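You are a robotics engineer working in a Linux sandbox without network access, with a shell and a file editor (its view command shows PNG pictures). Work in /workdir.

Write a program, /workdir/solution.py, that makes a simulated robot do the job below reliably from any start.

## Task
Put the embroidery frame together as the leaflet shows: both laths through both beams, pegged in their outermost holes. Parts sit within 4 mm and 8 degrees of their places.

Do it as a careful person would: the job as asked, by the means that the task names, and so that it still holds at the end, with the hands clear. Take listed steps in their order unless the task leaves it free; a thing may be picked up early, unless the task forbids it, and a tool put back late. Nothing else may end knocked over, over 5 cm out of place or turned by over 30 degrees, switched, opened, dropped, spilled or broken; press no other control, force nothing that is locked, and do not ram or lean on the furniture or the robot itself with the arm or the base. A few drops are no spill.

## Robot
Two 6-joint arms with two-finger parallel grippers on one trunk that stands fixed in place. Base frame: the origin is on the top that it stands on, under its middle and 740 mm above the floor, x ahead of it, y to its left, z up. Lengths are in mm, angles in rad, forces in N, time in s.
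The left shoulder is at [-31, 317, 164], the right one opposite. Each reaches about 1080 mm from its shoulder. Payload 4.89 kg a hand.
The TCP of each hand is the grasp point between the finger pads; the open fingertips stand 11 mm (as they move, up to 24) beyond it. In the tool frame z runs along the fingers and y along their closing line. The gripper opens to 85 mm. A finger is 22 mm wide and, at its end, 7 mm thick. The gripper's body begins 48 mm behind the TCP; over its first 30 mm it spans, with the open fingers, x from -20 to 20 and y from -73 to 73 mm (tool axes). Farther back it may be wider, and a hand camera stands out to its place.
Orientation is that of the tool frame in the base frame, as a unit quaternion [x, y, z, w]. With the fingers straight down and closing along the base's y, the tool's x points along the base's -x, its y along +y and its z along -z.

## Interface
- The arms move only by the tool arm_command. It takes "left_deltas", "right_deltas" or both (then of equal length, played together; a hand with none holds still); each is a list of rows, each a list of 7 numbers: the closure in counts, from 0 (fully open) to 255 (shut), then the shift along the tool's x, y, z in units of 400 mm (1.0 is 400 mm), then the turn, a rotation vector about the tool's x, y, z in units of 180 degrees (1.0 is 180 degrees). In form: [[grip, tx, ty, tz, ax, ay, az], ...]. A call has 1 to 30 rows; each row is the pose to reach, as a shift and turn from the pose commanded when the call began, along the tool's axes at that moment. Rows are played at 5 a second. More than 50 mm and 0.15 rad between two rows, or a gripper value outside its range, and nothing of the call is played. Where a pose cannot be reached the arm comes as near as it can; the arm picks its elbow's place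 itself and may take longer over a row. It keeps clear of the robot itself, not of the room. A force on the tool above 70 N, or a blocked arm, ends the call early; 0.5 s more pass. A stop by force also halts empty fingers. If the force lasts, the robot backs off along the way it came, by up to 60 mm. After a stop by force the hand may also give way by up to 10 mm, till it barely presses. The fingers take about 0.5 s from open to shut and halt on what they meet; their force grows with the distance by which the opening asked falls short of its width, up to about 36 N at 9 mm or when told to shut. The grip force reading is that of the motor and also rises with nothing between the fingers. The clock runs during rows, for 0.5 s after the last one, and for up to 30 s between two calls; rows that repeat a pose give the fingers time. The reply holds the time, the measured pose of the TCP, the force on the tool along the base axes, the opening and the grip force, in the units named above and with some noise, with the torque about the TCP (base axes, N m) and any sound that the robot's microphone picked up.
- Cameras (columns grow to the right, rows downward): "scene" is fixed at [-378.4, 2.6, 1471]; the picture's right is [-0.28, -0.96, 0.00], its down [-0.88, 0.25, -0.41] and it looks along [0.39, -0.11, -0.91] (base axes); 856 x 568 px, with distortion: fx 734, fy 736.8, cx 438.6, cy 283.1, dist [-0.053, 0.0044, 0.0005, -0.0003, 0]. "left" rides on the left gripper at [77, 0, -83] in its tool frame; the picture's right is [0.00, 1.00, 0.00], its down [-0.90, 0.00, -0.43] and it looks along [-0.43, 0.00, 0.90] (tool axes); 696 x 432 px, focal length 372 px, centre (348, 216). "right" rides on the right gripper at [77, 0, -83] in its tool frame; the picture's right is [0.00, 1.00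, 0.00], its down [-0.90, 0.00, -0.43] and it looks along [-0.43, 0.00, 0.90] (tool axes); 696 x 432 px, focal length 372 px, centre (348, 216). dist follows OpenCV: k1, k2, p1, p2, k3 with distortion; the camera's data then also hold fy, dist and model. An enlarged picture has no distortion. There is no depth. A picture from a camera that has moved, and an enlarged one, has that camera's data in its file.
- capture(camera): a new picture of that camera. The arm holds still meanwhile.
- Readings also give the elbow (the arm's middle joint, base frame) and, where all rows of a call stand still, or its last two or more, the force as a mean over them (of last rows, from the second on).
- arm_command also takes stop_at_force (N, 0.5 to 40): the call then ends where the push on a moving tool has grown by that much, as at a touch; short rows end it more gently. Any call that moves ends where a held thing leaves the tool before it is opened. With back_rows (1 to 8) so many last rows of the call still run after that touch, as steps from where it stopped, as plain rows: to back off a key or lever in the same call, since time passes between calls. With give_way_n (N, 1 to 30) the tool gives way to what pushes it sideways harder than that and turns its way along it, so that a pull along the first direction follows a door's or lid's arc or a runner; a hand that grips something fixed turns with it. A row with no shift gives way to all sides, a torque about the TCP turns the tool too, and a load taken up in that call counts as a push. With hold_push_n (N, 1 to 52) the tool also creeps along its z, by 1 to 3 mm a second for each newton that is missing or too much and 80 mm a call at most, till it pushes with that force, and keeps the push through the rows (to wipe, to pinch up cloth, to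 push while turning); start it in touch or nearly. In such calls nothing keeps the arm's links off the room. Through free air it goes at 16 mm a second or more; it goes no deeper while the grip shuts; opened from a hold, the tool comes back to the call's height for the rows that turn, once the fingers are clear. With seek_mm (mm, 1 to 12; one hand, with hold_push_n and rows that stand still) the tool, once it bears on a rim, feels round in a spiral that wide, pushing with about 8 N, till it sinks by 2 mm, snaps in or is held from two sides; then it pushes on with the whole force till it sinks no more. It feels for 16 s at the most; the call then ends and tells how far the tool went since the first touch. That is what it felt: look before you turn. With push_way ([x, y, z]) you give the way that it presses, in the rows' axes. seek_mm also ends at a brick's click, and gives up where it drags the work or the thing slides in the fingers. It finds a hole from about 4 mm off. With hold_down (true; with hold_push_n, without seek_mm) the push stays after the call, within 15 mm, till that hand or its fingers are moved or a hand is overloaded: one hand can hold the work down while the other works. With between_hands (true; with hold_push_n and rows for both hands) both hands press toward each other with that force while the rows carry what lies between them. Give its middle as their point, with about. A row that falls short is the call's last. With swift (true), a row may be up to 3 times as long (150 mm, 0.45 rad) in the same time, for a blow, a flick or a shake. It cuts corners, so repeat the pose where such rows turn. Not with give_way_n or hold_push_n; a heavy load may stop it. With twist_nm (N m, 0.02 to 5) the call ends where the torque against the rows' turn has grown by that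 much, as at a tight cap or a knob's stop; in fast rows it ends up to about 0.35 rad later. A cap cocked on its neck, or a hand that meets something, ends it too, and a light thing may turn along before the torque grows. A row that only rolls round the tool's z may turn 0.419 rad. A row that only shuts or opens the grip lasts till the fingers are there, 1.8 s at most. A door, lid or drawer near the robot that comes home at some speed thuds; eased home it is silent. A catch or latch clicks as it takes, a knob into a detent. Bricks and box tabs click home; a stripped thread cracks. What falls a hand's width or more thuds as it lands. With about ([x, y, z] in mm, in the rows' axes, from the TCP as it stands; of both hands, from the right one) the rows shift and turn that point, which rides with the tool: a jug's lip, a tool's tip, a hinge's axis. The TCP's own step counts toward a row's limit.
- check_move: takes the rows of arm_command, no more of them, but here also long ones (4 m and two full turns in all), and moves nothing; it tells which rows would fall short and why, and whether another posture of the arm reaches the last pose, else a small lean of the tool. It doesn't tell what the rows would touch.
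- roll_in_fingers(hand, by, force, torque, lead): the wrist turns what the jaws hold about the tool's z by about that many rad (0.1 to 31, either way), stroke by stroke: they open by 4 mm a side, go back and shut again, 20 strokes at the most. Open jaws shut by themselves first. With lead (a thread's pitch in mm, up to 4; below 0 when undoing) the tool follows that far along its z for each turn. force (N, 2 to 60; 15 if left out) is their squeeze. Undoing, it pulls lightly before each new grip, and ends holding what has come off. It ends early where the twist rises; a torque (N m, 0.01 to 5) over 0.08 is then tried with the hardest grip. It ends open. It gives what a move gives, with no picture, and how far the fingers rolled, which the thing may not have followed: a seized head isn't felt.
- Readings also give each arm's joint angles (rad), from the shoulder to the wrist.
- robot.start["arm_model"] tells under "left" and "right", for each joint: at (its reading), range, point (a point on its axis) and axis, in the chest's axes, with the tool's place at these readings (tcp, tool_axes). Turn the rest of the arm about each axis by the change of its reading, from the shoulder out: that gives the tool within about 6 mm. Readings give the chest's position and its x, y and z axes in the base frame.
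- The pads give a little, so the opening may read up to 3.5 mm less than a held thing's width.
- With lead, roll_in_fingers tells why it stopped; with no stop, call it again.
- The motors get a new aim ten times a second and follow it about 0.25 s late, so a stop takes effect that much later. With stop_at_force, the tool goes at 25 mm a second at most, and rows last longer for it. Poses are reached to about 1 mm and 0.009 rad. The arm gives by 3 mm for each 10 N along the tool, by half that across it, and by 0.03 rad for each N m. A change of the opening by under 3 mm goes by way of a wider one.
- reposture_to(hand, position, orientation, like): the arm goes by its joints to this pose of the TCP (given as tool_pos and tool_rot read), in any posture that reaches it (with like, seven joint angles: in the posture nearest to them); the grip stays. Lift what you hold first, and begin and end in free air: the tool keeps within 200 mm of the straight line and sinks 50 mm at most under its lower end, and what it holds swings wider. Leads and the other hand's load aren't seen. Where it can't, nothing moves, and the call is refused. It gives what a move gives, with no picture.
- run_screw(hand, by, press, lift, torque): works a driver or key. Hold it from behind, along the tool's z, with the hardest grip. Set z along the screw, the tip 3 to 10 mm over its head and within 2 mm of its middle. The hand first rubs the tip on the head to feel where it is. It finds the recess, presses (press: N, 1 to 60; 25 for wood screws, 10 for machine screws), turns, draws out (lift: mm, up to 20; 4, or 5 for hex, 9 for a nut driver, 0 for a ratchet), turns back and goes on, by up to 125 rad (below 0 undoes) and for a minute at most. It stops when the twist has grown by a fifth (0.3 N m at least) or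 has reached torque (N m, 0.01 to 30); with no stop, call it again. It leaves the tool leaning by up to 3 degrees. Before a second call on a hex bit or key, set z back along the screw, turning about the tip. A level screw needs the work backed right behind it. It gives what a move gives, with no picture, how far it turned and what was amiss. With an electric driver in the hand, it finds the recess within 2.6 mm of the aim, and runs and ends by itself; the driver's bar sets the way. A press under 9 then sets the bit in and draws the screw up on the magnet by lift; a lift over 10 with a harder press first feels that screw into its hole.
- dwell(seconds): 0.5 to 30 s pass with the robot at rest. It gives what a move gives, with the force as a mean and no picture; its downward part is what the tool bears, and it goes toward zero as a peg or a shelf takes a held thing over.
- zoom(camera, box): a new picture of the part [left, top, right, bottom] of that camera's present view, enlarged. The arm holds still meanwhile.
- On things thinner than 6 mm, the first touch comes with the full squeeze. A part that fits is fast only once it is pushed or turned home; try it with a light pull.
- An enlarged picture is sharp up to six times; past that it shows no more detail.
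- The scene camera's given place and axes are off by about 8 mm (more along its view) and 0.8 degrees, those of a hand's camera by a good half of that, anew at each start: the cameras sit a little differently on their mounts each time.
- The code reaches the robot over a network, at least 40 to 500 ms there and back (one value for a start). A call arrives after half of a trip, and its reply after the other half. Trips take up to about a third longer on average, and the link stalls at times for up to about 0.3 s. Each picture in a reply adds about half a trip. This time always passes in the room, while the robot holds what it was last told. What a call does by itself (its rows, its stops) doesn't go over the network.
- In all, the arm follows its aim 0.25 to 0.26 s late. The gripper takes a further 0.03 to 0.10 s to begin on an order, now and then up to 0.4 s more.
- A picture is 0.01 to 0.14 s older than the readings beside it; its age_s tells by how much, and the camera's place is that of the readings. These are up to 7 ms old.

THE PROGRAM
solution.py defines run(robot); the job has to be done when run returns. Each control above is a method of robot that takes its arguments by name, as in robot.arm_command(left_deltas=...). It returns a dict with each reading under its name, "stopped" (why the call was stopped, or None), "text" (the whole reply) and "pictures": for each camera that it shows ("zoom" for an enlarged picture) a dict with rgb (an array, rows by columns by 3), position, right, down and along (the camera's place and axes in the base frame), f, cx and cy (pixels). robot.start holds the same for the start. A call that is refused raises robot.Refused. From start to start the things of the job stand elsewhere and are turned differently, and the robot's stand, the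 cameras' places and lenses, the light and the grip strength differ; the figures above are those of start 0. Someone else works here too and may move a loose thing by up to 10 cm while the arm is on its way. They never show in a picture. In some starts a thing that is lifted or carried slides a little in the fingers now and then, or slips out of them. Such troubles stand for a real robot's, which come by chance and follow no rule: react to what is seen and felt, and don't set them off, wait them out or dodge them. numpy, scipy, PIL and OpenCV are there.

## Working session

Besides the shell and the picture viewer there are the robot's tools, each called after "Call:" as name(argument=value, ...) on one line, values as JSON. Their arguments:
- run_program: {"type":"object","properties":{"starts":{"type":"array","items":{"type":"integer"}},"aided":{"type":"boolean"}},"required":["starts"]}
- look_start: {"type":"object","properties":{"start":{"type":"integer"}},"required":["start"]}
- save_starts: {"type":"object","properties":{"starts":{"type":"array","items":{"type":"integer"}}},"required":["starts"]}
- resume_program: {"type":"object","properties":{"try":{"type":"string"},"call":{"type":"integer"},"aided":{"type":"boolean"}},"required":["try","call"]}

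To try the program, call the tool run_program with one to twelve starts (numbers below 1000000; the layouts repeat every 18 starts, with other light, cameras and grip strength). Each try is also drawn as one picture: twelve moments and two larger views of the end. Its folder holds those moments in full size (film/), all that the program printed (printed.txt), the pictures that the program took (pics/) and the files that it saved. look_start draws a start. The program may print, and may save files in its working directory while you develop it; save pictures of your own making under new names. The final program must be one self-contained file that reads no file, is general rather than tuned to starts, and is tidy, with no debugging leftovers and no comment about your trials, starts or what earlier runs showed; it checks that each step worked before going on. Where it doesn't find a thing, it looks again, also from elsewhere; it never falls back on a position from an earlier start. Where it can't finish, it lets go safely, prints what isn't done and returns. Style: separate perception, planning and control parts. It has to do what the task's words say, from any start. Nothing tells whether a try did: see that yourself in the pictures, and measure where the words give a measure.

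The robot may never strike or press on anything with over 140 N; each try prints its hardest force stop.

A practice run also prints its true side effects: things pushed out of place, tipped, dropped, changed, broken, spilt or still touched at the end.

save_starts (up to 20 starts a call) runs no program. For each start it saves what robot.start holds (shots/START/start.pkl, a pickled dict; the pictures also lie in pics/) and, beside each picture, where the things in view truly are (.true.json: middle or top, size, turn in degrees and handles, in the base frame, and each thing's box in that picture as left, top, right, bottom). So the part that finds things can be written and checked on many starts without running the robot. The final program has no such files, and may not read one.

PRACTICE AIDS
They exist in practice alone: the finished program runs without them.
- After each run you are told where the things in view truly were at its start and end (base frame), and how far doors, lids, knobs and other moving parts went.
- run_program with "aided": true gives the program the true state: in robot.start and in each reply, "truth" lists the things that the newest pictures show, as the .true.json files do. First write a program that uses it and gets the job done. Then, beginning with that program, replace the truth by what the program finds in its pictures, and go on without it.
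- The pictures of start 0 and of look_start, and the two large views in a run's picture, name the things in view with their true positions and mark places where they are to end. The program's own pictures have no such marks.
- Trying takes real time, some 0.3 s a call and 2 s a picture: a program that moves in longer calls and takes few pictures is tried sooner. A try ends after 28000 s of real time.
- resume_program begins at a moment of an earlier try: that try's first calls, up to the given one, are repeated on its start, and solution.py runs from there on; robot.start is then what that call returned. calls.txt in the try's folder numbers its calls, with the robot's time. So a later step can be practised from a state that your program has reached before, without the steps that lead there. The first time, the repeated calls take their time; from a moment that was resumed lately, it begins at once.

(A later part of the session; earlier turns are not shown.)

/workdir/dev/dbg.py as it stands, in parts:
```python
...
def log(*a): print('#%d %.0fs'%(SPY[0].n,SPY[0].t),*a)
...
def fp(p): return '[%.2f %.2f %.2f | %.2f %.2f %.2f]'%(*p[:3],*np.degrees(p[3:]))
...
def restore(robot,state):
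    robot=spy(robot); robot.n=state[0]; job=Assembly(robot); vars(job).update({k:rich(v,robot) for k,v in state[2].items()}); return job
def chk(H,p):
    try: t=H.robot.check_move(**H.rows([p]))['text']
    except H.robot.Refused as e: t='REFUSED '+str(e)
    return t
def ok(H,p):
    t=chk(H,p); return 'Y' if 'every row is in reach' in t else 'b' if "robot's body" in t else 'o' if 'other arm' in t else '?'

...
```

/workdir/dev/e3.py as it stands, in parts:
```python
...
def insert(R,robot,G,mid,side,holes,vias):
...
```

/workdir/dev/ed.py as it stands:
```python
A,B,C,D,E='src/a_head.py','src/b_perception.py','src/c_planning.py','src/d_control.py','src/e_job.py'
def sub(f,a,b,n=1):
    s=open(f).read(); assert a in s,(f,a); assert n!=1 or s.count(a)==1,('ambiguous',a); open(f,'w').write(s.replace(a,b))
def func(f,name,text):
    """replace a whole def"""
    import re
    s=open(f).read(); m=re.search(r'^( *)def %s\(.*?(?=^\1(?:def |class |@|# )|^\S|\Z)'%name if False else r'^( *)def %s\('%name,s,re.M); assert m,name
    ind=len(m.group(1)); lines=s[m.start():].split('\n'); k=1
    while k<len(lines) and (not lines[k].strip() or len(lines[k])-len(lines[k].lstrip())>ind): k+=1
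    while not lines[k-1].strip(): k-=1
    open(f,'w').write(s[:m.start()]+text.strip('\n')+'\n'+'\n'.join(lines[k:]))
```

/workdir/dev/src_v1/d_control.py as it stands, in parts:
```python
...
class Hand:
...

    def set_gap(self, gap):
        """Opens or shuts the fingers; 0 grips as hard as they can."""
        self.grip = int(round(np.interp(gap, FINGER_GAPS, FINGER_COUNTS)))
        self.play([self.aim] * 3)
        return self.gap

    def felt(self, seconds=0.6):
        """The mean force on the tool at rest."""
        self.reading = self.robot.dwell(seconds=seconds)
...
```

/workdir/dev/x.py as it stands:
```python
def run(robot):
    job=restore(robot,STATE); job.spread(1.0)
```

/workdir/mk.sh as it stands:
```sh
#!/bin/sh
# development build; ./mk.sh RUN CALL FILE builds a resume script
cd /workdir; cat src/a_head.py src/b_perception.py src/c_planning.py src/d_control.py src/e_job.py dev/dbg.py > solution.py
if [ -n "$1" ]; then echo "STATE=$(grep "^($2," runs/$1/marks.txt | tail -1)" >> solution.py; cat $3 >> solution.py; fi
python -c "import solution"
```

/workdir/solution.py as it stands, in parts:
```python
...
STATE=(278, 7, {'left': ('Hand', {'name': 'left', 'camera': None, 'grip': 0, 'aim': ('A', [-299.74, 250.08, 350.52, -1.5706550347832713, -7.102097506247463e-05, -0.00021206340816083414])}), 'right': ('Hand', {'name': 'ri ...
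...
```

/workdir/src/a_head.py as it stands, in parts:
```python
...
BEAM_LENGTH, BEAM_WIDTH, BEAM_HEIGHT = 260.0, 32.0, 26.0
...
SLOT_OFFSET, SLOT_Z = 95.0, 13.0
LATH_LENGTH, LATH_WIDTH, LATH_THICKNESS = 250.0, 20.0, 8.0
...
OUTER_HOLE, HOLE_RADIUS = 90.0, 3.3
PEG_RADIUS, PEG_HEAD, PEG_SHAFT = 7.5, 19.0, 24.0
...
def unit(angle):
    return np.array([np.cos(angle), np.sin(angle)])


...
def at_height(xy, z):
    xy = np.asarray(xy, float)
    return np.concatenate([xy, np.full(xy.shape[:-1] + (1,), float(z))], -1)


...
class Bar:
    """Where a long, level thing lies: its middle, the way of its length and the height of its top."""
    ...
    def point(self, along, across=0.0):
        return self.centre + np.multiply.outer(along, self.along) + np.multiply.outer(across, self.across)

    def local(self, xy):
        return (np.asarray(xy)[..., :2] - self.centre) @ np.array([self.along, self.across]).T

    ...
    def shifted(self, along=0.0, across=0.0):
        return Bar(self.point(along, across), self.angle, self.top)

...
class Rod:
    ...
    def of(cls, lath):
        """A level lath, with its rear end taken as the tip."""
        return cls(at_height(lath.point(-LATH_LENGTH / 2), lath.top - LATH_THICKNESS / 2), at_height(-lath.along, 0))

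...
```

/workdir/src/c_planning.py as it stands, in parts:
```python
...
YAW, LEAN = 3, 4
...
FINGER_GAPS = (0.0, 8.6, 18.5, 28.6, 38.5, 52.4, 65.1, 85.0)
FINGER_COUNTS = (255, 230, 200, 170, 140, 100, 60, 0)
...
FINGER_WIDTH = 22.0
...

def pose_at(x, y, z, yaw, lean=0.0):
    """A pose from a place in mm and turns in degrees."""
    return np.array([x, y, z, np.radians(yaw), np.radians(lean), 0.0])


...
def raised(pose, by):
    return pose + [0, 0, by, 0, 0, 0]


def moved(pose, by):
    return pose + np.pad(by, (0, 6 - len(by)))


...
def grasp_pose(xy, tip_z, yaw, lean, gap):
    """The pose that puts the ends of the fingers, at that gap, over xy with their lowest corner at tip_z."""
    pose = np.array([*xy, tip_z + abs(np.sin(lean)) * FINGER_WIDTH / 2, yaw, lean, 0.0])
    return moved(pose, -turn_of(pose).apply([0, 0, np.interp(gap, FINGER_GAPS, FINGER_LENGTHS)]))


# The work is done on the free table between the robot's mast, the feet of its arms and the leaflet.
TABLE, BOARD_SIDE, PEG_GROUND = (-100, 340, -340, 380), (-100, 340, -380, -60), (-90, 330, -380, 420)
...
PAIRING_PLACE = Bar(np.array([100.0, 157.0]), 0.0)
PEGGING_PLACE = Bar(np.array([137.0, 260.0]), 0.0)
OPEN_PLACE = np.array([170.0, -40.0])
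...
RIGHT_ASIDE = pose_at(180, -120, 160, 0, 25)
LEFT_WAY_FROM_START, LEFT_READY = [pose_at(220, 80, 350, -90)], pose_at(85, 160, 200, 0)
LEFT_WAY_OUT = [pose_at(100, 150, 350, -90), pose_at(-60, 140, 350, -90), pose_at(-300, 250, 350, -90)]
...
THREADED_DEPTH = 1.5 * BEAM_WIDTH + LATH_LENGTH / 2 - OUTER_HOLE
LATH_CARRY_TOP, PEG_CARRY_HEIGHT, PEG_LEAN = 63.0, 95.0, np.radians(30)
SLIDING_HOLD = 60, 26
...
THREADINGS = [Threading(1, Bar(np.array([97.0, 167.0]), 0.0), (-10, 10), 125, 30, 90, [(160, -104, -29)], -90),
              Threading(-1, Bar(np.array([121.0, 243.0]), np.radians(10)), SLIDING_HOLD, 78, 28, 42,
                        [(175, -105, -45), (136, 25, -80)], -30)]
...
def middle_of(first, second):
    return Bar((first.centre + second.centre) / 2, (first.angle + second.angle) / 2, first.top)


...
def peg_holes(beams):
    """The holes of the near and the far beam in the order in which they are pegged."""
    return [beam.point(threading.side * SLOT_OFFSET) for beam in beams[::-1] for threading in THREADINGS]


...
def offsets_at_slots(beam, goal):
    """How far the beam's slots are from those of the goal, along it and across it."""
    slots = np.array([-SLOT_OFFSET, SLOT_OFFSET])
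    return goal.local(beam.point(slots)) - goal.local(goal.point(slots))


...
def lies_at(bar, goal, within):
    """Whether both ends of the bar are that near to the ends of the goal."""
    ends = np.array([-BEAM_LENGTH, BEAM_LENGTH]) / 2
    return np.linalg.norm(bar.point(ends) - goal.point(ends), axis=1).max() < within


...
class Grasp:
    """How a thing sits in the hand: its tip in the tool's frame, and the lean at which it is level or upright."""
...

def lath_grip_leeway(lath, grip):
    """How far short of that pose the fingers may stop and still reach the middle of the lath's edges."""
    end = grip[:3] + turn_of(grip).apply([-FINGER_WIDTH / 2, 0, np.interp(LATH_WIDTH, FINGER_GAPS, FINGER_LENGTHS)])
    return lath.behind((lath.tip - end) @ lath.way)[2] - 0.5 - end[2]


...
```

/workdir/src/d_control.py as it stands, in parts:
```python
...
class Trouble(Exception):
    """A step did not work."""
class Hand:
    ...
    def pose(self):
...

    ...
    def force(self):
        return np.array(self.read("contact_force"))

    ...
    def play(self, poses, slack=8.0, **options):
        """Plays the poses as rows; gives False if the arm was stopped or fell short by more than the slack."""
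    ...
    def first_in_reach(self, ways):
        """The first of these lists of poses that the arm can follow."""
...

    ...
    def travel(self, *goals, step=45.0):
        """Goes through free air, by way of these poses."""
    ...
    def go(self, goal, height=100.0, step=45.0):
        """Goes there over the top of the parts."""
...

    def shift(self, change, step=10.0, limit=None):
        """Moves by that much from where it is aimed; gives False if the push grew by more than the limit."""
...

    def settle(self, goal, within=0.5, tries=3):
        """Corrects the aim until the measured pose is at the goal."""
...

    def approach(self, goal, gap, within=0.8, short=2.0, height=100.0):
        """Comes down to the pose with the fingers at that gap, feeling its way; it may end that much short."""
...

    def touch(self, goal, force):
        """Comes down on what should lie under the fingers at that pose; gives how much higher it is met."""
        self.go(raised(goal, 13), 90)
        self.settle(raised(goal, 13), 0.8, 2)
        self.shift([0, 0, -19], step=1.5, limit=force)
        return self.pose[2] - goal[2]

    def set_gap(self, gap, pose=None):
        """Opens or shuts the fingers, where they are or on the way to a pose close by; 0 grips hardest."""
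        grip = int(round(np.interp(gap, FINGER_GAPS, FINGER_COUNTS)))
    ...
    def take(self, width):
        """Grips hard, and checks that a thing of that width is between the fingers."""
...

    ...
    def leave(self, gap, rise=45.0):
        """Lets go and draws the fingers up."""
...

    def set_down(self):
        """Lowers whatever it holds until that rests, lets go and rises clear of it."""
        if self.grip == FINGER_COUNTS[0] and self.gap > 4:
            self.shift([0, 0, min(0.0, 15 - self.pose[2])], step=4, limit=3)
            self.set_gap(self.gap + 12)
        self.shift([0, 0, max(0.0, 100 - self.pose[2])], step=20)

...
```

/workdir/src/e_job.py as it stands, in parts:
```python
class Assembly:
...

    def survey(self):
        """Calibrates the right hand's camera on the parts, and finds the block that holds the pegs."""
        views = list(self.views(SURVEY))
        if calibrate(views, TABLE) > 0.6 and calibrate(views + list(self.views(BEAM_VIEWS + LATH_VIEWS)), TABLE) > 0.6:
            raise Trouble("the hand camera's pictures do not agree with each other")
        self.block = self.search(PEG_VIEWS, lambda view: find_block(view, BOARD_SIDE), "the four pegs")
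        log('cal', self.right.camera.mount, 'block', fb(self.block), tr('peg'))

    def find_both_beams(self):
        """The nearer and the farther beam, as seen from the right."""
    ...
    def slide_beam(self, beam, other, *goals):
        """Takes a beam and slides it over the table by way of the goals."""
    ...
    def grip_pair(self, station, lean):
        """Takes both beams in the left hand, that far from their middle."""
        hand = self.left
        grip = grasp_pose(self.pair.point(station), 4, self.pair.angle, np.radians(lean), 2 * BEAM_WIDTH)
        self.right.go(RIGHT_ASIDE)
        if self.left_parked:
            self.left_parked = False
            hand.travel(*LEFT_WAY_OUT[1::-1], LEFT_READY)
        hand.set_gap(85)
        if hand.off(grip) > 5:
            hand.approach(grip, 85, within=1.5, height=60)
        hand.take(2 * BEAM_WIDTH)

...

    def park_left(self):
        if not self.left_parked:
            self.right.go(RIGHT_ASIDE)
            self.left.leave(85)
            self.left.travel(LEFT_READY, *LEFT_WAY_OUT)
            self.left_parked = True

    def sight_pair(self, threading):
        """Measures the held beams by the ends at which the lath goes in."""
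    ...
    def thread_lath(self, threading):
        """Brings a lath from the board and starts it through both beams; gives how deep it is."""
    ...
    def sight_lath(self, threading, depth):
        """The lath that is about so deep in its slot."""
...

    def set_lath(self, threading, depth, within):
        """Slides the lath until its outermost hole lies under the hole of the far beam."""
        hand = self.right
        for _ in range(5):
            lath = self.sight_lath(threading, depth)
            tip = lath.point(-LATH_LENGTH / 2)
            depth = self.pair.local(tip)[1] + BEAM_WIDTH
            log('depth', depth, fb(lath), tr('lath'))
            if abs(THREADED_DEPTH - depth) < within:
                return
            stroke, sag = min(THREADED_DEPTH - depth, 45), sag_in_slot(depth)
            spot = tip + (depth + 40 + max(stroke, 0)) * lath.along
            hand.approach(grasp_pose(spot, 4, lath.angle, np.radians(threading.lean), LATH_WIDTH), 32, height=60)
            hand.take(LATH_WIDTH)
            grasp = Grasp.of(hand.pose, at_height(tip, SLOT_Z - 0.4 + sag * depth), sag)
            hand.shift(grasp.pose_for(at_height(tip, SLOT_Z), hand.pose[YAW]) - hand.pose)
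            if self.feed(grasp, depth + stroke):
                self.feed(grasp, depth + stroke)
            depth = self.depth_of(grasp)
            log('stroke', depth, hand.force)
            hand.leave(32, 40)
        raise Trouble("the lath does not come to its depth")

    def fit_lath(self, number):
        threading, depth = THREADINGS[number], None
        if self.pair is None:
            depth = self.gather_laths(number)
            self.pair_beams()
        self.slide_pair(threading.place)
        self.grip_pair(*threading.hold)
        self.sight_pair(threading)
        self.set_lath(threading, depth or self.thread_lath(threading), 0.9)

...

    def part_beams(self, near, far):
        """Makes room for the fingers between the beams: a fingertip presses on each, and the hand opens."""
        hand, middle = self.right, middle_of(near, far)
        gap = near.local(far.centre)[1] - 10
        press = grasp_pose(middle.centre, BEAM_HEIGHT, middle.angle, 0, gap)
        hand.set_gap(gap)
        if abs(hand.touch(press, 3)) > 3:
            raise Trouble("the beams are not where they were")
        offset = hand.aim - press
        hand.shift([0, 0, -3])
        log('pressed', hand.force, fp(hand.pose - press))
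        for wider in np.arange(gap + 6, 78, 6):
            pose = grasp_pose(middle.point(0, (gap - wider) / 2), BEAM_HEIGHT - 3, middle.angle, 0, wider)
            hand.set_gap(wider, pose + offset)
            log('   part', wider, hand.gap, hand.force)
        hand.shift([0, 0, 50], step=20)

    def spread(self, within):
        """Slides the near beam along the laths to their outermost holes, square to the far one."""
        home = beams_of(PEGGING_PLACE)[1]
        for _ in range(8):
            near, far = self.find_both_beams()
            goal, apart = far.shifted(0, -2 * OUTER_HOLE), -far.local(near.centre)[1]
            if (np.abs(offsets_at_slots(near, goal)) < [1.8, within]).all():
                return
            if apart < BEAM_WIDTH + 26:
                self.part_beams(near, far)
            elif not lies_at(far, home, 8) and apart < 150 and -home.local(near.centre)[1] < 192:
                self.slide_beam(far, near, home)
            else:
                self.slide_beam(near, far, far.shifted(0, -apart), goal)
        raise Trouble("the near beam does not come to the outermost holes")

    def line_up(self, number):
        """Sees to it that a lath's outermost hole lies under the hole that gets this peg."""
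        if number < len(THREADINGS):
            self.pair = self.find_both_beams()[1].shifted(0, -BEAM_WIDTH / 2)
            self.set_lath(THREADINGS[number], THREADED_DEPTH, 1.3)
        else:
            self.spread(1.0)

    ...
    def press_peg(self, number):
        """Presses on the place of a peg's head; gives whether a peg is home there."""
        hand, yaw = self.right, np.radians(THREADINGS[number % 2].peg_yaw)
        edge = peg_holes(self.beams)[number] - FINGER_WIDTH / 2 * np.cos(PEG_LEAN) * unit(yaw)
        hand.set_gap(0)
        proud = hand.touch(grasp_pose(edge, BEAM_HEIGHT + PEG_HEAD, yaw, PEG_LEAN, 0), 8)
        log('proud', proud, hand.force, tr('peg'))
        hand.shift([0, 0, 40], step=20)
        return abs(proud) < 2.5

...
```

```bash
cd /workdir && cut -c1-200 runs/037_start0/printed.txt | head -48; ls runs/037_start0/pics | head -20
```

```text
#281 487s beams (138.26 242.17 0.96d z26.0) (137.39 274.20 0.95d z26.0) rel [-0.33 32.04] <138 242 13 y-89 t0> <137 274 13 y-89 t0>
#285 494s STOP right [135.20 258.50 49.90 | 0.80 -0.34 0.12] for [135.45 259.94 42.70 | 0.77 -0.22 0.11] 0 (right hand): the force on the tool changed by as much as [ 0.   0.2 -0.1]
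#286 496s pressed [-0.6 -0.7  4.5] [-2.73 0.41 -0.09 | -0.15 -0.23 0.00]
#287 496s    part 28.037469248045113 28.2 [0.2 1.4 6.2]
#288 498s    part 34.03746924804511 34.8 [-0.8  2.2  5.5]
#289 499s    part 40.03746924804511 40.1 [-0.2  2.5  6.5]
#290 500s    part 46.03746924804511 47.2 [-0.6  4.1  7.9]
#291 501s    part 52.03746924804511 52.3 [-1.1  1.8  4.5]
#292 502s    part 58.03746924804511 57.9 [-0.6  2.   4. ]
#293 504s    part 64.03746924804511 64.8 [-1.5  3.   4.4]
#294 505s    part 70.03746924804511 70.6 [-0.1  1.   4.8]
#295 506s    part 76.03746924804511 77.1 [0.  2.5 5.2]
#299 511s beams (138.11 240.05 1.53d z26.0) (137.67 273.43 0.93d z26.0) rel [ 0.46 33.38] <138 241 13 y-89 t0> <138 274 13 y-89 t0>
#303 519s STOP right [137.70 257.10 49.80 | 1.15 -0.00 -0.23] for [137.40 257.49 44.40 | 1.31 0.00 0.22] 3 (right hand): the force on the tool changed by as much as [-0.5 -0.4  0.8]
#304 520s pressed [-0.7 -1.2  6.5] [-0.19 0.56 -0.11 | -0.08 -0.00 -0.11]
#305 521s    part 29.38156920473031 29.5 [0.6 2.5 5.3]
#306 523s    part 35.38156920473031 36.4 [0.  2.9 6.6]
#307 524s    part 41.38156920473031 41.9 [-1.6  3.8  6.8]
#308 526s    part 47.38156920473031 47.1 [-1.4  0.9  7.6]
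#309 526s    part 53.38156920473031 53.9 [-1.4  2.3  6.6]
#310 528s    part 59.38156920473031 59.6 [-0.5  2.2  5. ]
#311 529s    part 65.38156920473031 66.3 [-1.1  1.   3.8]
#312 531s    part 71.38156920473031 72.4 [1.2 3.6 5.8]
#313 532s    part 77.38156920473031 78.3 [-0.1  3.4  6.1]
#317 537s beams (138.13 239.79 1.46d z26.0) (137.74 273.37 0.78d z26.0) rel [ 0.47 33.57] <138 240 13 y-89 t0> <138 274 13 y-89 t0>
#321 545s STOP right [135.90 257.00 49.70 | 1.15 0.11 -0.00] for [136.13 256.81 44.78 | 1.10 -0.11 0.00] 2 (right hand): the force on the tool changed by as much as [-1.   0.   1.2]
#322 546s pressed [-0.1 -2.3  6.5] [-2.04 0.42 -0.20 | 0.02 0.00 -0.00]
#323 548s    part 29.57492003704145 29.3 [-2.1  2.3  6.4]
#324 549s    part 35.57492003704145 35.7 [-0.1  2.6  4.8]
#325 551s    part 41.57492003704145 42.3 [0.  3.3 6.6]
#326 552s    part 47.57492003704145 47.3 [0.3 3.1 4.1]
#327 553s    part 53.57492003704145 53.2 [0.5 1.9 2.7]
#328 554s    part 59.57492003704145 59.4 [1.1 1.8 4.1]
#329 556s    part 65.57492003704145 66.0 [-0.6  1.8  2.9]
#330 557s    part 71.57492003704145 72.6 [1.1 1.6 2.3]
#331 558s    part 77.57492003704145 78.9 [ 1.  -0.3  2.5]
#335 563s beams (138.15 239.28 1.47d z26.0) (137.69 273.32 0.83d z26.0) rel [ 0.42 34.04] <138 240 13 y-89 t0> <138 274 13 y-89 t0>
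#339 571s STOP right [137.60 254.20 49.70 | 1.15 0.11 -0.12] for [137.94 254.78 41.21 | 1.15 -0.11 0.11] 0 (right hand): the force on the tool changed by as much as [-0.2 -1.   0.6]
#340 572s pressed [-2.1 -1.8  6.4] [-0.32 -2.00 -0.27 | -0.12 0.11 -0.12]
#341 573s    part 30.043707366190006 29.5 [-0.8  1.3  5.5]
#342 574s    part 36.043707366190006 36.7 [-0.3  1.9  3.9]
#343 576s    part 42.043707366190006 42.4 [-1.3  3.   7.1]
#344 576s    part 48.043707366190006 48.3 [-1.3  2.3  6. ]
#345 578s    part 54.043707366190006 54.5 [-0.5  2.8  4.7]
#346 579s    part 60.043707366190006 60.6 [0.5 3.2 6. ]
#347 581s    part 66.04370736619 67.2 [-0.5  1.2  7.6]
#348 582s    part 72.04370736619 72.6 [1.1 2.8 6.4]
#352 586s beams (138.29 238.48 1.72d z26.0) (137.93 272.65 0.86d z26.0) rel [ 0.66 34.17] <138 239 13 y-88 t0> <138 273 13 y-89 t0>
325_right.json
325_right.png
344_right.json
344_right.png
363_right.json
363_right.png
382_right.json
382_right.png
400_right.json
400_right.png
417_right.json
417_right.png
437_right.json
437_right.png
455_right.json
455_right.png
```

```bash
cd /workdir && python - <<'EOF'
import sys; sys.path.insert(0,'dev')
from ed import *
func(D,'set_gap','''
    def set_gap(self, gap):
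        """Opens or shuts the fingers; 0 grips as hard as they can."""
        grip = int(round(np.interp(gap, FINGER_GAPS, FINGER_COUNTS)))
        if grip != self.grip:
            self.grip = grip
            self.play([self.aim] * 3)
''')
func(D,'touch','''
    def touch(self, goal, force):
        """Comes down with shut fingers on what should lie under them at that pose; gives how much higher it is met."""
        self.set_gap(0)
        self.go(raised(goal, 13), 90)
        self.settle(raised(goal, 13), 0.8, 2)
        self.shift([0, 0, -19], step=1.5, limit=force)
        return self.pose[2] - goal[2]
''')
sub(C,'''# The work is done on''','''def pressing_pose(xy, z, yaw, lean):
    """The pose that puts the lowest edge of the shut fingers on that point."""
    return grasp_pose(xy - FINGER_WIDTH / 2 * np.cos(lean) * unit(yaw), z, yaw, lean, 0)


# The work is done on''')
sub(C,'PEGGING_PLACE = Bar(np.array([137.0, 260.0]), 0.0)','PEGGING_PLACE = Bar(np.array([137.0, 252.0]), 0.0)\nFAR_BEAM_PLACE = Bar(np.array([137.0, 284.0]), 0.0)')
func(E,'part_beams','''
    def part_beams(self, near, apart):
        """Makes room for a finger between the beams: one hand holds the near one down, one pushes a pegged lath on."""
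        station, lean = SLIDING_HOLD
        self.bring_left()
        if abs(self.left.touch(pressing_pose(near.point(station), BEAM_HEIGHT, near.angle, np.radians(lean)), 3)) > 3:
            raise Trouble("the beam is not where it was")
        self.left.shift([0, 0, -6])
        log('pressed', self.left.force)
        self.pair = near.shifted(0, BEAM_WIDTH / 2)
        self.set_lath(THREADINGS[1], THREADED_DEPTH + apart - BEAM_WIDTH, THREADED_DEPTH + 31, 3)
        log('pressed', self.left.force)
        self.left.shift([0, 0, 20])
        self.park_left()
''')
func(E,'spread','''
    def spread(self, within):
        """Slides the near beam along the laths to their outermost holes, square to the far one."""
        for _ in range(8):
            near, far = self.find_both_beams()
            goal, apart = far.shifted(0, -2 * OUTER_HOLE), -far.local(near.centre)[1]
            if (np.abs(offsets_at_slots(near, goal)) < [1.8, within]).all():
                return
            if apart < BEAM_WIDTH + 23:
                self.part_beams(near, apart)
            elif apart < 150 and not lies_at(far, FAR_BEAM_PLACE, 18) and FAR_BEAM_PLACE.local(near.centre)[1] > -192:
                self.slide_beam(far, near, FAR_BEAM_PLACE)
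            else:
                self.slide_beam(near, far, far.shifted(0, -apart), goal)
        raise Trouble("the near beam does not come to the outermost holes")
''')
sub(E,'''        self.right.go(RIGHT_ASIDE)
        if self.left_parked:
            self.left_parked = False
            hand.travel(*LEFT_WAY_OUT[1::-1], LEFT_READY)
        hand.set_gap(85)''','''        self.bring_left()
        hand.set_gap(85)''')
sub(E,'''    def park_left(self):
        if not self.left_parked:
            self.right.go(RIGHT_ASIDE)
            self.left.leave(85)
            self.left.travel(LEFT_READY, *LEFT_WAY_OUT)
            self.left_parked = True

''','')
sub(E,'''    def survey(self):''','''    def bring_left(self):
        self.right.go(RIGHT_ASIDE)
        if self.left_parked:
            self.left_parked = False
            self.left.travel(*LEFT_WAY_OUT[1::-1], LEFT_READY)

    def park_left(self):
        if not self.left_parked:
            self.right.go(RIGHT_ASIDE)
            self.left.leave(85)
            self.left.travel(LEFT_READY, *LEFT_WAY_OUT)
            self.left_parked = True

    def survey(self):''')
sub(E,'''    def set_lath(self, threading, depth, within):
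        """Slides the lath until its outermost hole lies under the hole of the far beam."""''','''    def set_lath(self, threading, depth, goal, within):
        """Slides a lath that is about so deep in its slot to the depth that is the goal."""''')
sub(E,'if abs(THREADED_DEPTH - depth) < within:','if abs(goal - depth) < within:')
sub(E,'min(THREADED_DEPTH - depth, 45)','min(goal - depth, 45)')
sub(E,'depth or self.thread_lath(threading), 0.9)','depth or self.thread_lath(threading), THREADED_DEPTH, 0.9)')
sub(E,'THREADED_DEPTH, 1.3)','THREADED_DEPTH, THREADED_DEPTH, 1.3)')
sub(E,'''        edge = peg_holes(self.beams)[number] - FINGER_WIDTH / 2 * np.cos(PEG_LEAN) * unit(yaw)
        hand.set_gap(0)
        proud = hand.touch(grasp_pose(edge, BEAM_HEIGHT + PEG_HEAD, yaw, PEG_LEAN, 0), 8)''','''        proud = hand.touch(pressing_pose(peg_holes(self.beams)[number], BEAM_HEIGHT + PEG_HEAD, yaw, PEG_LEAN), 8)''')
EOF
./mk.sh 036_start0 278 dev/x.py
```

```text
(no output)
```

Call:
resume_program(try="036_start0", call=278, aided=true)

```text
start 0: the program crashed; ended at 542 s after 37 calls; force stops 0; side effects: frame beam a is still touched; picture: runs/038_start0/film.png
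truly, at the start (base frame, mm): frame beam middle [139.0, 130.0, 13.0], turned -72.0 degrees; frame beam middle [66.0, 288.0, 13.0], turned -81.0 degrees; frame lath middle [108.0, -160.0, 24.0], turned -90.0 degrees; frame lath middle [108.0, -212.0, 24.0], turned -90.0 degrees; brass peg middle [33.0, -270.0, 32.0], turned 90.0 degrees; brass peg middle [83.0, -270.0, 32.0], turned 90.0 degrees; brass peg middle [133.0, -270.0, 32.0], turned 90.0 degrees; brass peg middle [183.0, -270.0, 32.0], turned 90.0 degrees; frame leaflet middle [403.0, -11.0, 133.0], turned -83.0 degrees; yellow t-shirt middle [322.0, -444.0, 9.0], its own corners (two of the hem, then the upper outer ends) [[388.0, -323.0, 2.0], [381.0, -325.0, 16.0], [459.0, -425.0, 9.0], [468.0, -435.0, 10.0]], the middle of its top edge [226.0, -347.0, 23.0], 32% lying open
truly, at the end (base frame, mm): frame beam middle [138.0, 242.0, 13.0], turned -89.0 degrees; frame beam middle [138.0, 290.0, 13.0], turned -91.0 degrees; frame lath middle [44.0, 203.0, 12.0], turned -179.0 degrees; frame lath middle [233.0, 198.0, 12.0], turned 179.0 degrees; brass peg middle [33.0, -270.0, 32.0], turned 90.0 degrees; brass peg middle [43.0, 293.0, 24.0], turned -46.0 degrees; pink scarf middle [345.0, 508.0, 18.0], its own corners [[384.0, 483.0, 1.0], [445.0, 590.0, 1.0], [250.0, 601.0, 1.0], [216.0, 441.0, 1.0]], 37% lying open; frame leaflet middle [403.0, -11.0, 133.0], turned -83.0 degrees; lath board middle [108.0, -215.0, 17.0], turned -90.0 degrees
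#281 487s beams (138.26 242.17 0.95d z26.0) (137.39 274.20 0.96d z26.0) rel [-0.34 32.04] <138 242 13 y-89 t0> <137 274 13 y-89 t0>
#286 503s STOP left [200.50 243.80 52.30 | 1.06 26.01 -0.01] for [198.86 243.27 46.37 | 0.96 26.01 0.01] 2 (left hand): the force on the tool changed by as much as  [-1.  -0.5  1. ]
#287 504s pressed [-1.7 -0.5 17.7]
#289 508s depth 83.39333124080969 (43.04 182.98 -89.38d z16.0) <43 183 12 y-179 t1>
#297 519s STOP right [43.50 155.90 31.60 | -89.52 26.99 -0.28] for [42.06 174.24 33.12 | -89.30 26.68 -0.16]  [-0.4 -0.4  0.1]
#297 519s stroke 96.221781629932 [-0.4 -0.4  0.1]
#302 525s depth 96.06572804031222 (42.78 195.65 -89.49d z16.0) <43 196 12 y-180 t1>
#309 535s STOP right [45.10 162.90 32.20 | -89.18 26.89 0.05] for [43.74 173.34 33.86 | -89.43 26.87 0.21]  [-0.5  0.4  0.1]
#309 535s stroke 103.62720397754762 [-0.5  0.4  0.1]
#311 538s STOP right [45.00 162.90 32.20 | -89.18 26.89 0.05] for [43.91 162.90 73.86 | -89.43 26.87 0.21]  [ 0.  -1.   0.2]
#313 540s STOP right [44.60 161.90 43.60 | -89.18 26.89 0.05] for [44.97 138.49 77.79 | -89.05 25.00 0.00]  [0.5 0.7 0.1]
#314 541s STOP right [44.60 161.90 43.40 | -89.18 26.89 0.05] for [44.69 155.19 112.02 | -89.05 15.00 0.00]  [1.4 0.5 0.2]
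#315 542s STOP right [44.60 161.90 43.40 | -89.18 26.89 0.05] for [44.96 139.05 137.64 | -89.05 25.00 0.00]  [-0.4  0.3  0.6]
Traceback (most recent call last):
  File "solution.py", line 1519, in run
    job=restore(robot,STATE); job.spread(1.0)
                              ~~~~~~~~~~^^^^^
  File "solution.py", line 1291, in spread
    self.part_beams(near, apart)
    ~~~~~~~~~~~~~~~^^^^^^^^^^^^^
  File "solution.py", line 1278, in part_beams
    self.set_lath(THREADINGS[1], THREADED_DEPTH + apart - BEAM_WIDTH, THREADED_DEPTH + 31, 3)
    ~~~~~~~~~~~~~^^^^^^^^^^^^^^^^^^^^^^^^^^^^^^^^^^^^^^^^^^^^^^^^^^^^^^^^^^^^^^^^^^^^^^^^^^^^
  File "solution.py", line 1231, in set_lath
    lath = self.sight_lath(threading, depth)
  File "solution.py", line 1225, in sight_lath
    return self.search(poses, by_holes, "the lath in its slot")
           ~~~~~~~~~~~^^^^^^^^^^^^^^^^^^^^^^^^^^^^^^^^^^^^^^^^^
  File "solution.py", line 1012, in search
    raise Trouble(f"cannot find {what}")
<run_path>.Trouble: cannot find the lath in its slot
```

```bash
cd /workdir && ls runs/038_start0 runs/038_start0/film; tail -22 runs/038_start0/calls.txt | cut -c1-400
```

```text
runs/038_start0:
calls.txt
film
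film.png
pics
printed.txt
solution.py

runs/038_start0/film:
00_481s.png
01_481s.png
02_507s.png
03_507s.png
04_507s.png
05_507s.png
06_535s.png
07_535s.png
08_535s.png
09_535s.png
10_542s.png
11_542s.png
294 515.1 s arm_command
295 516.6 s arm_command
296 517.7 s arm_command
297 519.1 s arm_command
298 520.6 s arm_command
299 521.9 s arm_command
300 523.6 s arm_command
301 525.1 s arm_command
302 525.3 s capture
303 527.0 s arm_command
304 528.5 s arm_command
305 530.5 s arm_command
306 531.5 s arm_command
307 533.0 s arm_command
308 534.1 s arm_command
309 535.3 s arm_command
310 536.8 s arm_command
311 537.7 s arm_command
312 539.4 s arm_command
313 540.2 s arm_command
314 541.1 s arm_command
315 542.0 s arm_command
```

View /workdir/runs/038_start0/film.png

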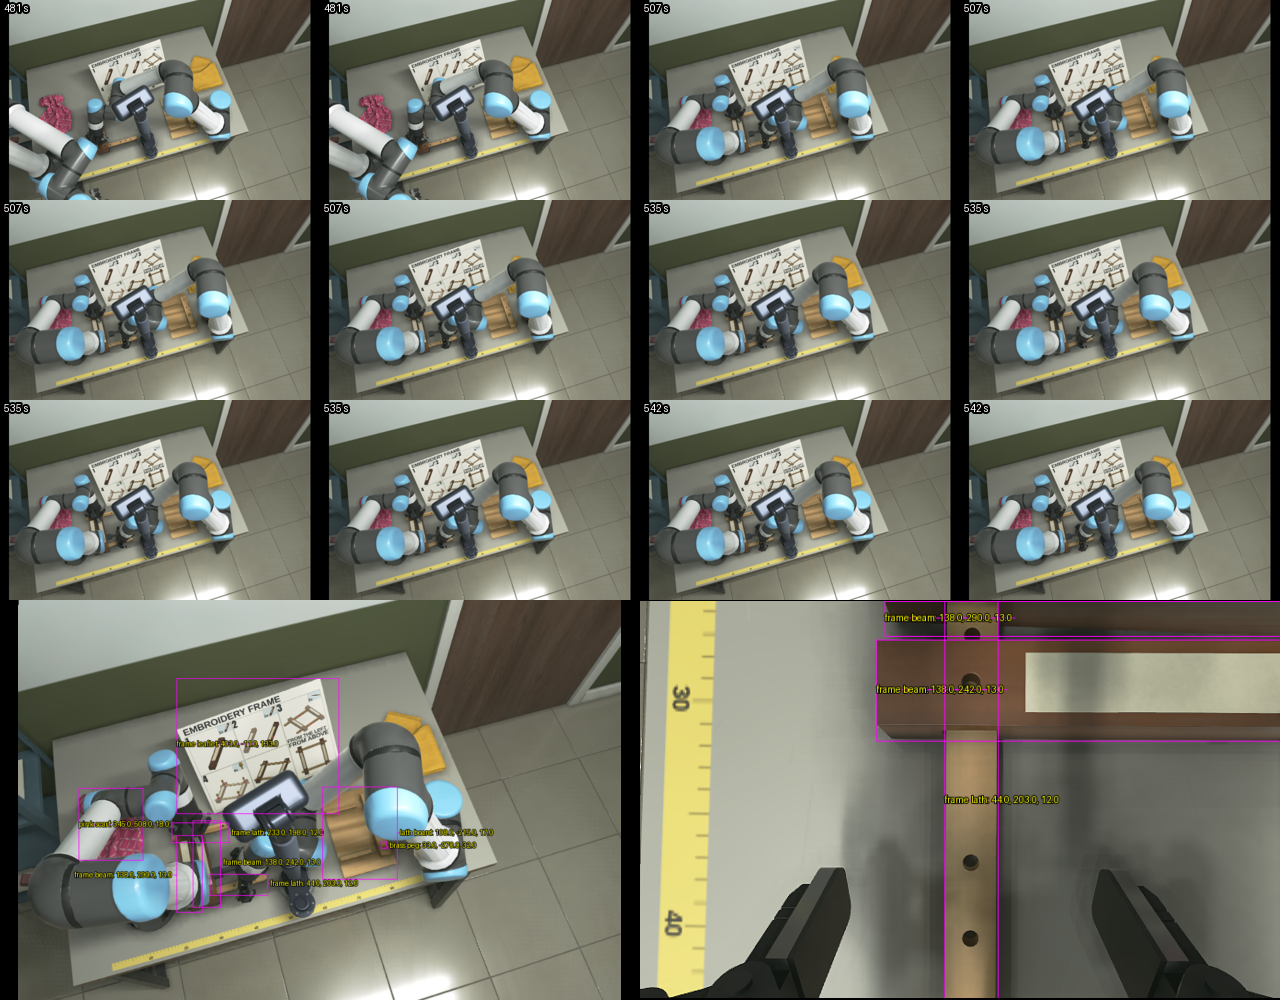

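```bash
cd /workdir && cat > dev/x.py <<'EOF'
def run(robot):
    job=restore(robot,STATE); R=job.right; R.aim[3]=0; R.aim=R.pose
    print(fp(R.pose))
    print(chk(R,pose_at(44,175,32,-89,27))[:600])
    for x in (42,232):
      for yaw in (-90,):
        for lean in (10,20,28,36,45):
            print(x,yaw,lean,[''.join(ok(R,pose_at(x,y,z,yaw,lean)) for y in range(90,201,10)) for z in (32,75)])
    for yaw,lean in ((90,-20),(90,-35),(90,0)):
            print(42,yaw,lean,[''.join(ok(R,pose_at(42,y,z,yaw,lean)) for y in range(90,201,10)) for z in (32,)])
EOF
./mk.sh 036_start0 278 dev/x.py
```

```text
(no output)
```

Call:
resume_program(try="038_start0", call=287, aided=true)

```text
start 0: the program ran to its end; ended at 550 s after 277 calls; force stops 0; side effects: frame beam a is still touched; picture: runs/039_start0/film.png
truly, at the start (base frame, mm): frame beam middle [139.0, 130.0, 13.0], turned -72.0 degrees; frame beam middle [66.0, 288.0, 13.0], turned -81.0 degrees; frame lath middle [108.0, -160.0, 24.0], turned -90.0 degrees; frame lath middle [108.0, -212.0, 24.0], turned -90.0 degrees; brass peg middle [33.0, -270.0, 32.0], turned 90.0 degrees; brass peg middle [83.0, -270.0, 32.0], turned 90.0 degrees; brass peg middle [133.0, -270.0, 32.0], turned 90.0 degrees; brass peg middle [183.0, -270.0, 32.0], turned 90.0 degrees; frame leaflet middle [403.0, -11.0, 133.0], turned -83.0 degrees; yellow t-shirt middle [322.0, -444.0, 9.0], its own corners (two of the hem, then the upper outer ends) [[388.0, -323.0, 2.0], [381.0, -325.0, 16.0], [459.0, -425.0, 9.0], [468.0, -435.0, 10.0]], the middle of its top edge [226.0, -347.0, 23.0], 32% lying open
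truly, at the end (base frame, mm): frame beam middle [138.0, 242.0, 13.0], turned -89.0 degrees; frame beam middle [137.0, 274.0, 13.0], turned -89.0 degrees; frame lath middle [43.0, 183.0, 12.0], turned -179.0 degrees; frame lath middle [233.0, 185.0, 12.0], turned -179.0 degrees; brass peg middle [33.0, -270.0, 32.0], turned 90.0 degrees; brass peg middle [83.0, -270.0, 32.0], turned 90.0 degrees; brass peg middle [43.0, 273.0, 24.0], turned -30.0 degrees; lath board middle [108.0, -215.0, 17.0], turned -90.0 degrees; frame leaflet middle [403.0, -11.0, 133.0], turned -83.0 degrees; pink scarf middle [345.0, 508.0, 18.0], its own corners [[384.0, 483.0, 1.0], [445.0, 590.0, 1.0], [250.0, 601.0, 1.0], [216.0, 441.0, 1.0]], 37% lying open; yellow t-shirt middle [322.0, -444.0, 9.0], its own corners (two of the hem, then the upper outer ends) [[388.0, -323.0, 2.0], [381.0, -325.0, 16.0], [459.0, -425.0, 9.0], [468.0, -435.0, 10.0]], the middle of its top edge [226.0, -347.0, 23.0], 32% lying open
[180.50 -120.90 158.80 | 0.18 24.96 -0.27]
right hand would fall short: row 1 (row 1: the arm would meet the other arm; short by 13.0 mm and 0.052 rad; no clear posture reaches the last pose from here; it does with the tool turned by [0.175, 0.175, 0.087] rad about the base axes)
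42 -90 10 ['bbbbbooooooo', 'bYYYoooooooo']
42 -90 20 ['bbbbbbbooooo', 'bbYYYYoooooo']
42 -90 28 ['bbbbbbYYbooo', 'bbbYYYYYoooo']
42 -90 36 ['bbbbbbbYYbbb', 'bbbYYYYYYYoo']
42 -90 45 ['bbbbbbbbYYbb', 'bbbbYYYYYYYY']
232 -90 10 ['YYYYYYYYYYYY', 'YYYYYYYYYYYY']
232 -90 20 ['YYYYYYYYYYYY', 'YYYYYYYYYYYY']
232 -90 28 ['YYYYYYYYYYYY', 'YYYYYYYYYYYY']
232 -90 36 ['YYYYYYYYYYYY', 'YYYYYYYYYYYY']
232 -90 45 ['YYYYYYYYYYYY', 'YYYYYYYYYYYY']
42 90 -20 ['bbbbbYbbbbbb']
42 90 -35 ['bbbbbbbbbbbb']
42 90 0 ['YYYYYYYooooo']
```

```bash
cd /workdir && python - <<'EOF'
import sys; sys.path.insert(0,'dev')
from ed import *
sub(E,'self.set_lath(THREADINGS[1], THREADED_DEPTH + apart','self.set_lath(THREADINGS[0], THREADED_DEPTH + apart')
sub(E,'''            spot = tip + (depth + 40 + max(stroke, 0)) * lath.along
            hand.approach(grasp_pose(spot, 4, lath.angle, np.radians(threading.lean), LATH_WIDTH), 32, height=60)
            hand.take(LATH_WIDTH)
            grasp = Grasp.of(hand.pose, at_height(tip, SLOT_Z - 0.4 + sag * depth), sag)
''','''            _, grip, _ = hand.first_in_reach(lath_strokes(lath, depth, stroke, threading.lean))
            hand.approach(grip, 32, height=60)
            hand.take(LATH_WIDTH)
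            grasp = Grasp.of(hand.pose, at_height(tip, SLOT_Z - 0.4 + sag * depth), sag * np.cos(grip[YAW] - lath.angle))
            log('grip', fp(grip))
''')
sub(C,'''def lath_grip_leeway(''','''def lath_strokes(lath, depth, stroke, lean):
    """Ways that take a lath which is so deep in its slot and move it on by the stroke; the lean is in degrees."""
    for turn, lean in ((0, lean), (0, lean / 2), (np.pi, 0), (0, 0)):
        for outside in (40, 55):
            spot = lath.point(depth + outside + max(stroke, 0) - LATH_LENGTH / 2)
            grip = grasp_pose(spot, 4, lath.angle + turn, np.radians(lean), LATH_WIDTH)
            yield [raised(grip, 28), grip, moved(grip, -(stroke + 4) * lath.along)]


def lath_grip_leeway(''')
func(D,'leave','''
    def rise(self, by):
        """Goes straight up, or at a slant where the robot itself is in the way."""
        top = self.pose[2] + by
        for aside in ((0, 0), (0, -15), (15, 0), (0, 15), (-15, 0)):
            if self.shift([*aside, top - self.pose[2]], step=20):
                return

    def leave(self, gap, rise=45.0):
        """Lets go and draws the fingers up."""
        self.set_gap(gap)
        self.rise(rise)
''')
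sub(D,'self.shift([0, 0, max(0.0, 100 - self.pose[2])], step=20)','self.rise(max(0.0, 100 - self.pose[2]))')
sub(E,'''        hand.shift([0, 0, 40], step=20)
        return abs(proud)''','''        hand.rise(40)
        return abs(proud)''')
sub(E,'self.left.shift([0, 0, 20])','self.left.rise(20)')
EOF
cat > dev/x.py <<'EOF'
def run(robot):
    job=restore(robot,STATE); R=job.right
    job.find_both_beams(); job.pair=middle_of(*job.beams); lath=job.sight_lath(THREADINGS[1],THREADED_DEPTH)
    for yaw,lean in ((-90,28),(-90,14),(-90,0),(90,0)):
        print(42,yaw,lean,[''.join(ok(R,pose_at(42,y,z,yaw,lean)) for y in range(120,201,10)) for z in (32,60)])
    job.spread(1.0)
EOF
./mk.sh 036_start0 278 dev/x.py
```

```text
(no output)
```

Call:
resume_program(try="036_start0", call=278, aided=true)

```text
start 0: the program crashed; ended at 653 s after 157 calls; force stops 0; side effects: frame beam a is still touched; picture: runs/040_start0/film.png
truly, at the start (base frame, mm): frame beam middle [139.0, 130.0, 13.0], turned -72.0 degrees; frame beam middle [66.0, 288.0, 13.0], turned -81.0 degrees; frame lath middle [108.0, -160.0, 24.0], turned -90.0 degrees; frame lath middle [108.0, -212.0, 24.0], turned -90.0 degrees; brass peg middle [33.0, -270.0, 32.0], turned 90.0 degrees; brass peg middle [83.0, -270.0, 32.0], turned 90.0 degrees; brass peg middle [133.0, -270.0, 32.0], turned 90.0 degrees; brass peg middle [183.0, -270.0, 32.0], turned 90.0 degrees; frame leaflet middle [403.0, -11.0, 133.0], turned -83.0 degrees; yellow t-shirt middle [322.0, -444.0, 9.0], its own corners (two of the hem, then the upper outer ends) [[388.0, -323.0, 2.0], [381.0, -325.0, 16.0], [459.0, -425.0, 9.0], [468.0, -435.0, 10.0]], the middle of its top edge [226.0,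 -347.0, 23.0], 32% lying open
truly, at the end (base frame, mm): frame beam middle [137.0, 244.0, 13.0], turned -90.0 degrees; frame beam middle [134.0, 298.0, 13.0], turned -86.0 degrees; frame lath middle [43.0, 200.0, 12.0], turned -178.0 degrees; frame lath middle [233.0, 216.0, 12.0], turned -178.0 degrees; brass peg middle [33.0, -270.0, 32.0], turned 90.0 degrees; brass peg middle [83.0, -270.0, 32.0], turned 90.0 degrees; brass peg middle [40.0, 291.0, 24.0], turned -26.0 degrees; brass peg middle [229.0, 306.0, 24.0], turned -95.0 degrees; frame leaflet middle [403.0, -11.0, 133.0], turned -83.0 degrees; pink scarf middle [345.0, 508.0, 18.0], its own corners [[384.0, 483.0, 1.0], [445.0, 590.0, 1.0], [250.0, 601.0, 1.0], [216.0, 441.0, 1.0]], 37% lying open; lath board middle [108.0, -215.0, 17.0], turned -90.0 degrees
232 208 12 y-179 t1>
#389 558s grip [232.58 167.35 30.38 | -88.75 30.00 0.00]
#392 562s stroke 113.55879051598484 [ 0.2 -7.4  0. ]
#397 568s depth 113.89076103876582 (231.54 216.34 -88.06d z16.0) <42 200 12 y-178 t1> <232 216 12 y-178 t1>
#397 568s pressed [-8.9  2.  26.9]
#404 586s beams (136.01 243.62 0.32d z26.0) (134.18 298.18 4.32d z26.0) rel [-1.53 54.57] <136 244 13 y-90 t0> <134 298 13 y-86 t0>
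#406 595s OFF left [2.00 -0.20 6.80 | 0.23 0.57 -0.23]
#412 604s STOP left [197.10 245.80 52.40 | 0.56 25.88 0.11] for [197.10 246.10 47.40 | 0.76 26.11 -0.19] 1 (left hand): the force on the tool changed by as much as  [ 0.3 -0.1 -0.1]
#413 606s pressed [-8.   1.4 23.7]
#415 610s depth 113.16505136777653 (231.45 216.38 -88.04d z16.0) <42 200 12 y-178 t1> <232 216 12 y-178 t1>
#415 610s pressed [-8.   1.4 23.7]
#422 628s beams (136.31 243.38 0.28d z26.0) (133.81 297.89 4.32d z26.0) rel [-2.22 54.53] <137 244 13 y-90 t0> <134 298 13 y-86 t0>
#428 644s STOP left [197.40 245.30 52.10 | 0.32 25.77 0.16] for [197.78 245.02 46.54 | 0.37 26.12 -0.18] 0 (left hand): the force on the tool changed by as much as  [-0.2 -0.2  0.4]
#429 645s pressed [-4.7  2.  19.6]
#431 649s NOT FOUND the lath in its slot [233.20 140.20 81.60 | -89.82 24.83 0.29]
#433 651s NOT FOUND the lath in its slot [232.30 155.80 114.80 | -89.66 15.03 -0.13]
#435 653s NOT FOUND the lath in its slot [233.50 141.40 138.60 | -89.80 25.07 0.20]
Traceback (most recent call last):
  File "solution.py", line 1540, in run
    job.spread(1.0)
    ~~~~~~~~~~^^^^^
  File "solution.py", line 1308, in spread
    self.part_beams(near, apart)
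    ~~~~~~~~~~~~~~~^^^^^^^^^^^^^
  File "solution.py", line 1295, in part_beams
    self.set_lath(THREADINGS[0], THREADED_DEPTH + apart - BEAM_WIDTH, THREADED_DEPTH + 31, 3)
    ~~~~~~~~~~~~~^^^^^^^^^^^^^^^^^^^^^^^^^^^^^^^^^^^^^^^^^^^^^^^^^^^^^^^^^^^^^^^^^^^^^^^^^^^^
  File "solution.py", line 1247, in set_lath
    lath = self.sight_lath(threading, depth)
  File "solution.py", line 1241, in sight_lath
    return self.search(poses, by_holes, "the lath in its slot")
           ~~~~~~~~~~~^^^^^^^^^^^^^^^^^^^^^^^^^^^^^^^^^^^^^^^^^
  File "solution.py", line 1028, in search
    raise Trouble(f"cannot find {what}")
<run_path>.Trouble: cannot find the lath in its slot
```

```bash
cd /workdir && cut -c1-200 runs/040_start0/printed.txt | head -18
```

```text
#281 487s beams (138.26 242.17 0.95d z26.0) (137.39 274.20 0.96d z26.0) rel [-0.34 32.04] <138 242 13 y-89 t0> <137 274 13 y-89 t0>
42 -90 28 ['YYYYbbbbb', 'YYYYYYbbb']
42 -90 14 ['YYbbbbbbb', 'YYYYYbbbb']
42 -90 0 ['bbbbbbbbb', 'YYYYYYYYY']
42 90 0 ['YYYYYYYYY', 'YYYYYYYYY']
#357 507s beams (138.07 241.92 0.93d z26.0) (137.21 273.94 0.96d z26.0) rel [-0.34 32.03] <138 242 13 y-89 t0> <137 274 13 y-89 t0>
#363 524s STOP left [198.00 243.60 52.10 | 1.24 25.87 -0.29] for [197.73 243.06 44.70 | 0.97 25.77 -0.25] 1 (left hand): the force on the tool changed by as much as  [-1.   0.3  1.1]
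#364 525s pressed [-8.9  2.  26.9]
#366 529s depth 83.22114112747063 (232.98 185.67 -89.40d z16.0) <43 183 12 y-179 t1> <233 185 12 y-179 t1>
#374 539s grip [233.41 144.62 30.38 | -89.40 30.00 0.00]
#376 542s STOP right [232.70 169.00 32.50 | -88.77 28.58 -0.23] for [231.67 176.45 33.40 | -89.02 28.78 0.08]  (right hand): the force on the tool changed by as much as  [ 0.6 -0.6 -1.2]
#376 542s stroke 106.53981458035348 [ 0.6 -0.6 -1.2]
#381 548s depth 105.96418357516423 (231.69 208.40 -88.75d z16.0) <43 196 12 y-178 t1> <232 208 12 y-179 t1>
#389 558s grip [232.58 167.35 30.38 | -88.75 30.00 0.00]
#392 562s stroke 113.55879051598484 [ 0.2 -7.4  0. ]
#397 568s depth 113.89076103876582 (231.54 216.34 -88.06d z16.0) <42 200 12 y-178 t1> <232 216 12 y-178 t1>
#397 568s pressed [-8.9  2.  26.9]
#404 586s beams (136.01 243.62 0.32d z26.0) (134.18 298.18 4.32d z26.0) rel [-1.53 54.57] <136 244 13 y-90 t0> <134 298 13 y-86 t0>
```

```bash
cd /workdir && cp src/e_job.py dev/e_job_lathpush.py && python - <<'EOF'
import sys; sys.path.insert(0,'dev')
from ed import *
func(E,'part_beams','''
    def part_beams(self, near, far):
        """Makes room for the fingers between the beams: a fingertip presses on each, and the hand opens."""
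        hand, middle = self.right, middle_of(near, far)
        gap = near.local(far.centre)[1] - 10
        if abs(hand.touch(grasp_pose(middle.centre, BEAM_HEIGHT, middle.angle, 0, gap), gap, 3)) > 3:
            raise Trouble("the beams are not where they were")
        hand.open_pressing(70, 34)
        log('parted', hand.gap, hand.force, fp(hand.pose))
        hand.rise(50)
''')
sub(E,'self.part_beams(near, apart)','self.part_beams(near, far)')
sub(E,'yaw, PEG_LEAN), 8)','yaw, PEG_LEAN), 0, 8)')
func(D,'touch','''
    def touch(self, goal, gap, force):
        """Comes down on what should lie under the fingertips at that pose; gives how much higher it is met."""
        self.set_gap(gap)
        self.go(raised(goal, 13), 90)
        self.settle(raised(goal, 13), 0.8, 2)
        self.shift([0, 0, -19], step=1.5, limit=force)
        return self.pose[2] - goal[2]

    def open_pressing(self, gap, force):
        """Opens the fingers slowly, while their tips press down with that force."""
        grips = np.interp(np.arange(28), [8, 25], [self.grip, grip_for(gap)])
        rows = [[round(grip), 0, 0, 0, 0, 0, 0] for grip in grips]
        self.reading = self.robot.arm_command(**{f"{self.name}_deltas": rows}, hold_push_n=force)
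        self.grip, self.aim[:3] = grip_for(gap), self.pose[:3]
''')
sub(D,'''        grip = int(round(np.interp(gap, FINGER_GAPS, FINGER_COUNTS)))
        if grip != self.grip:
            self.grip = grip
''','''        if grip_for(gap) != self.grip:
            self.grip = grip_for(gap)
''')
sub(C,'''def pose_at(''','''def grip_for(gap):
    return round(np.interp(gap, FINGER_GAPS, FINGER_COUNTS))


def pose_at(''')
EOF
cat > dev/x.py <<'EOF'
def run(robot):
    job=restore(robot,STATE); R=job.right
    job.part_beams(*job.find_both_beams()); near,far=job.find_both_beams()
    job.slide_beam(near, far, far.shifted(0, far.local(near.centre)[1]), far.shifted(0,-180)); job.find_both_beams()
EOF
./mk.sh 036_start0 278 dev/x.py
```

```text
(no output)
```

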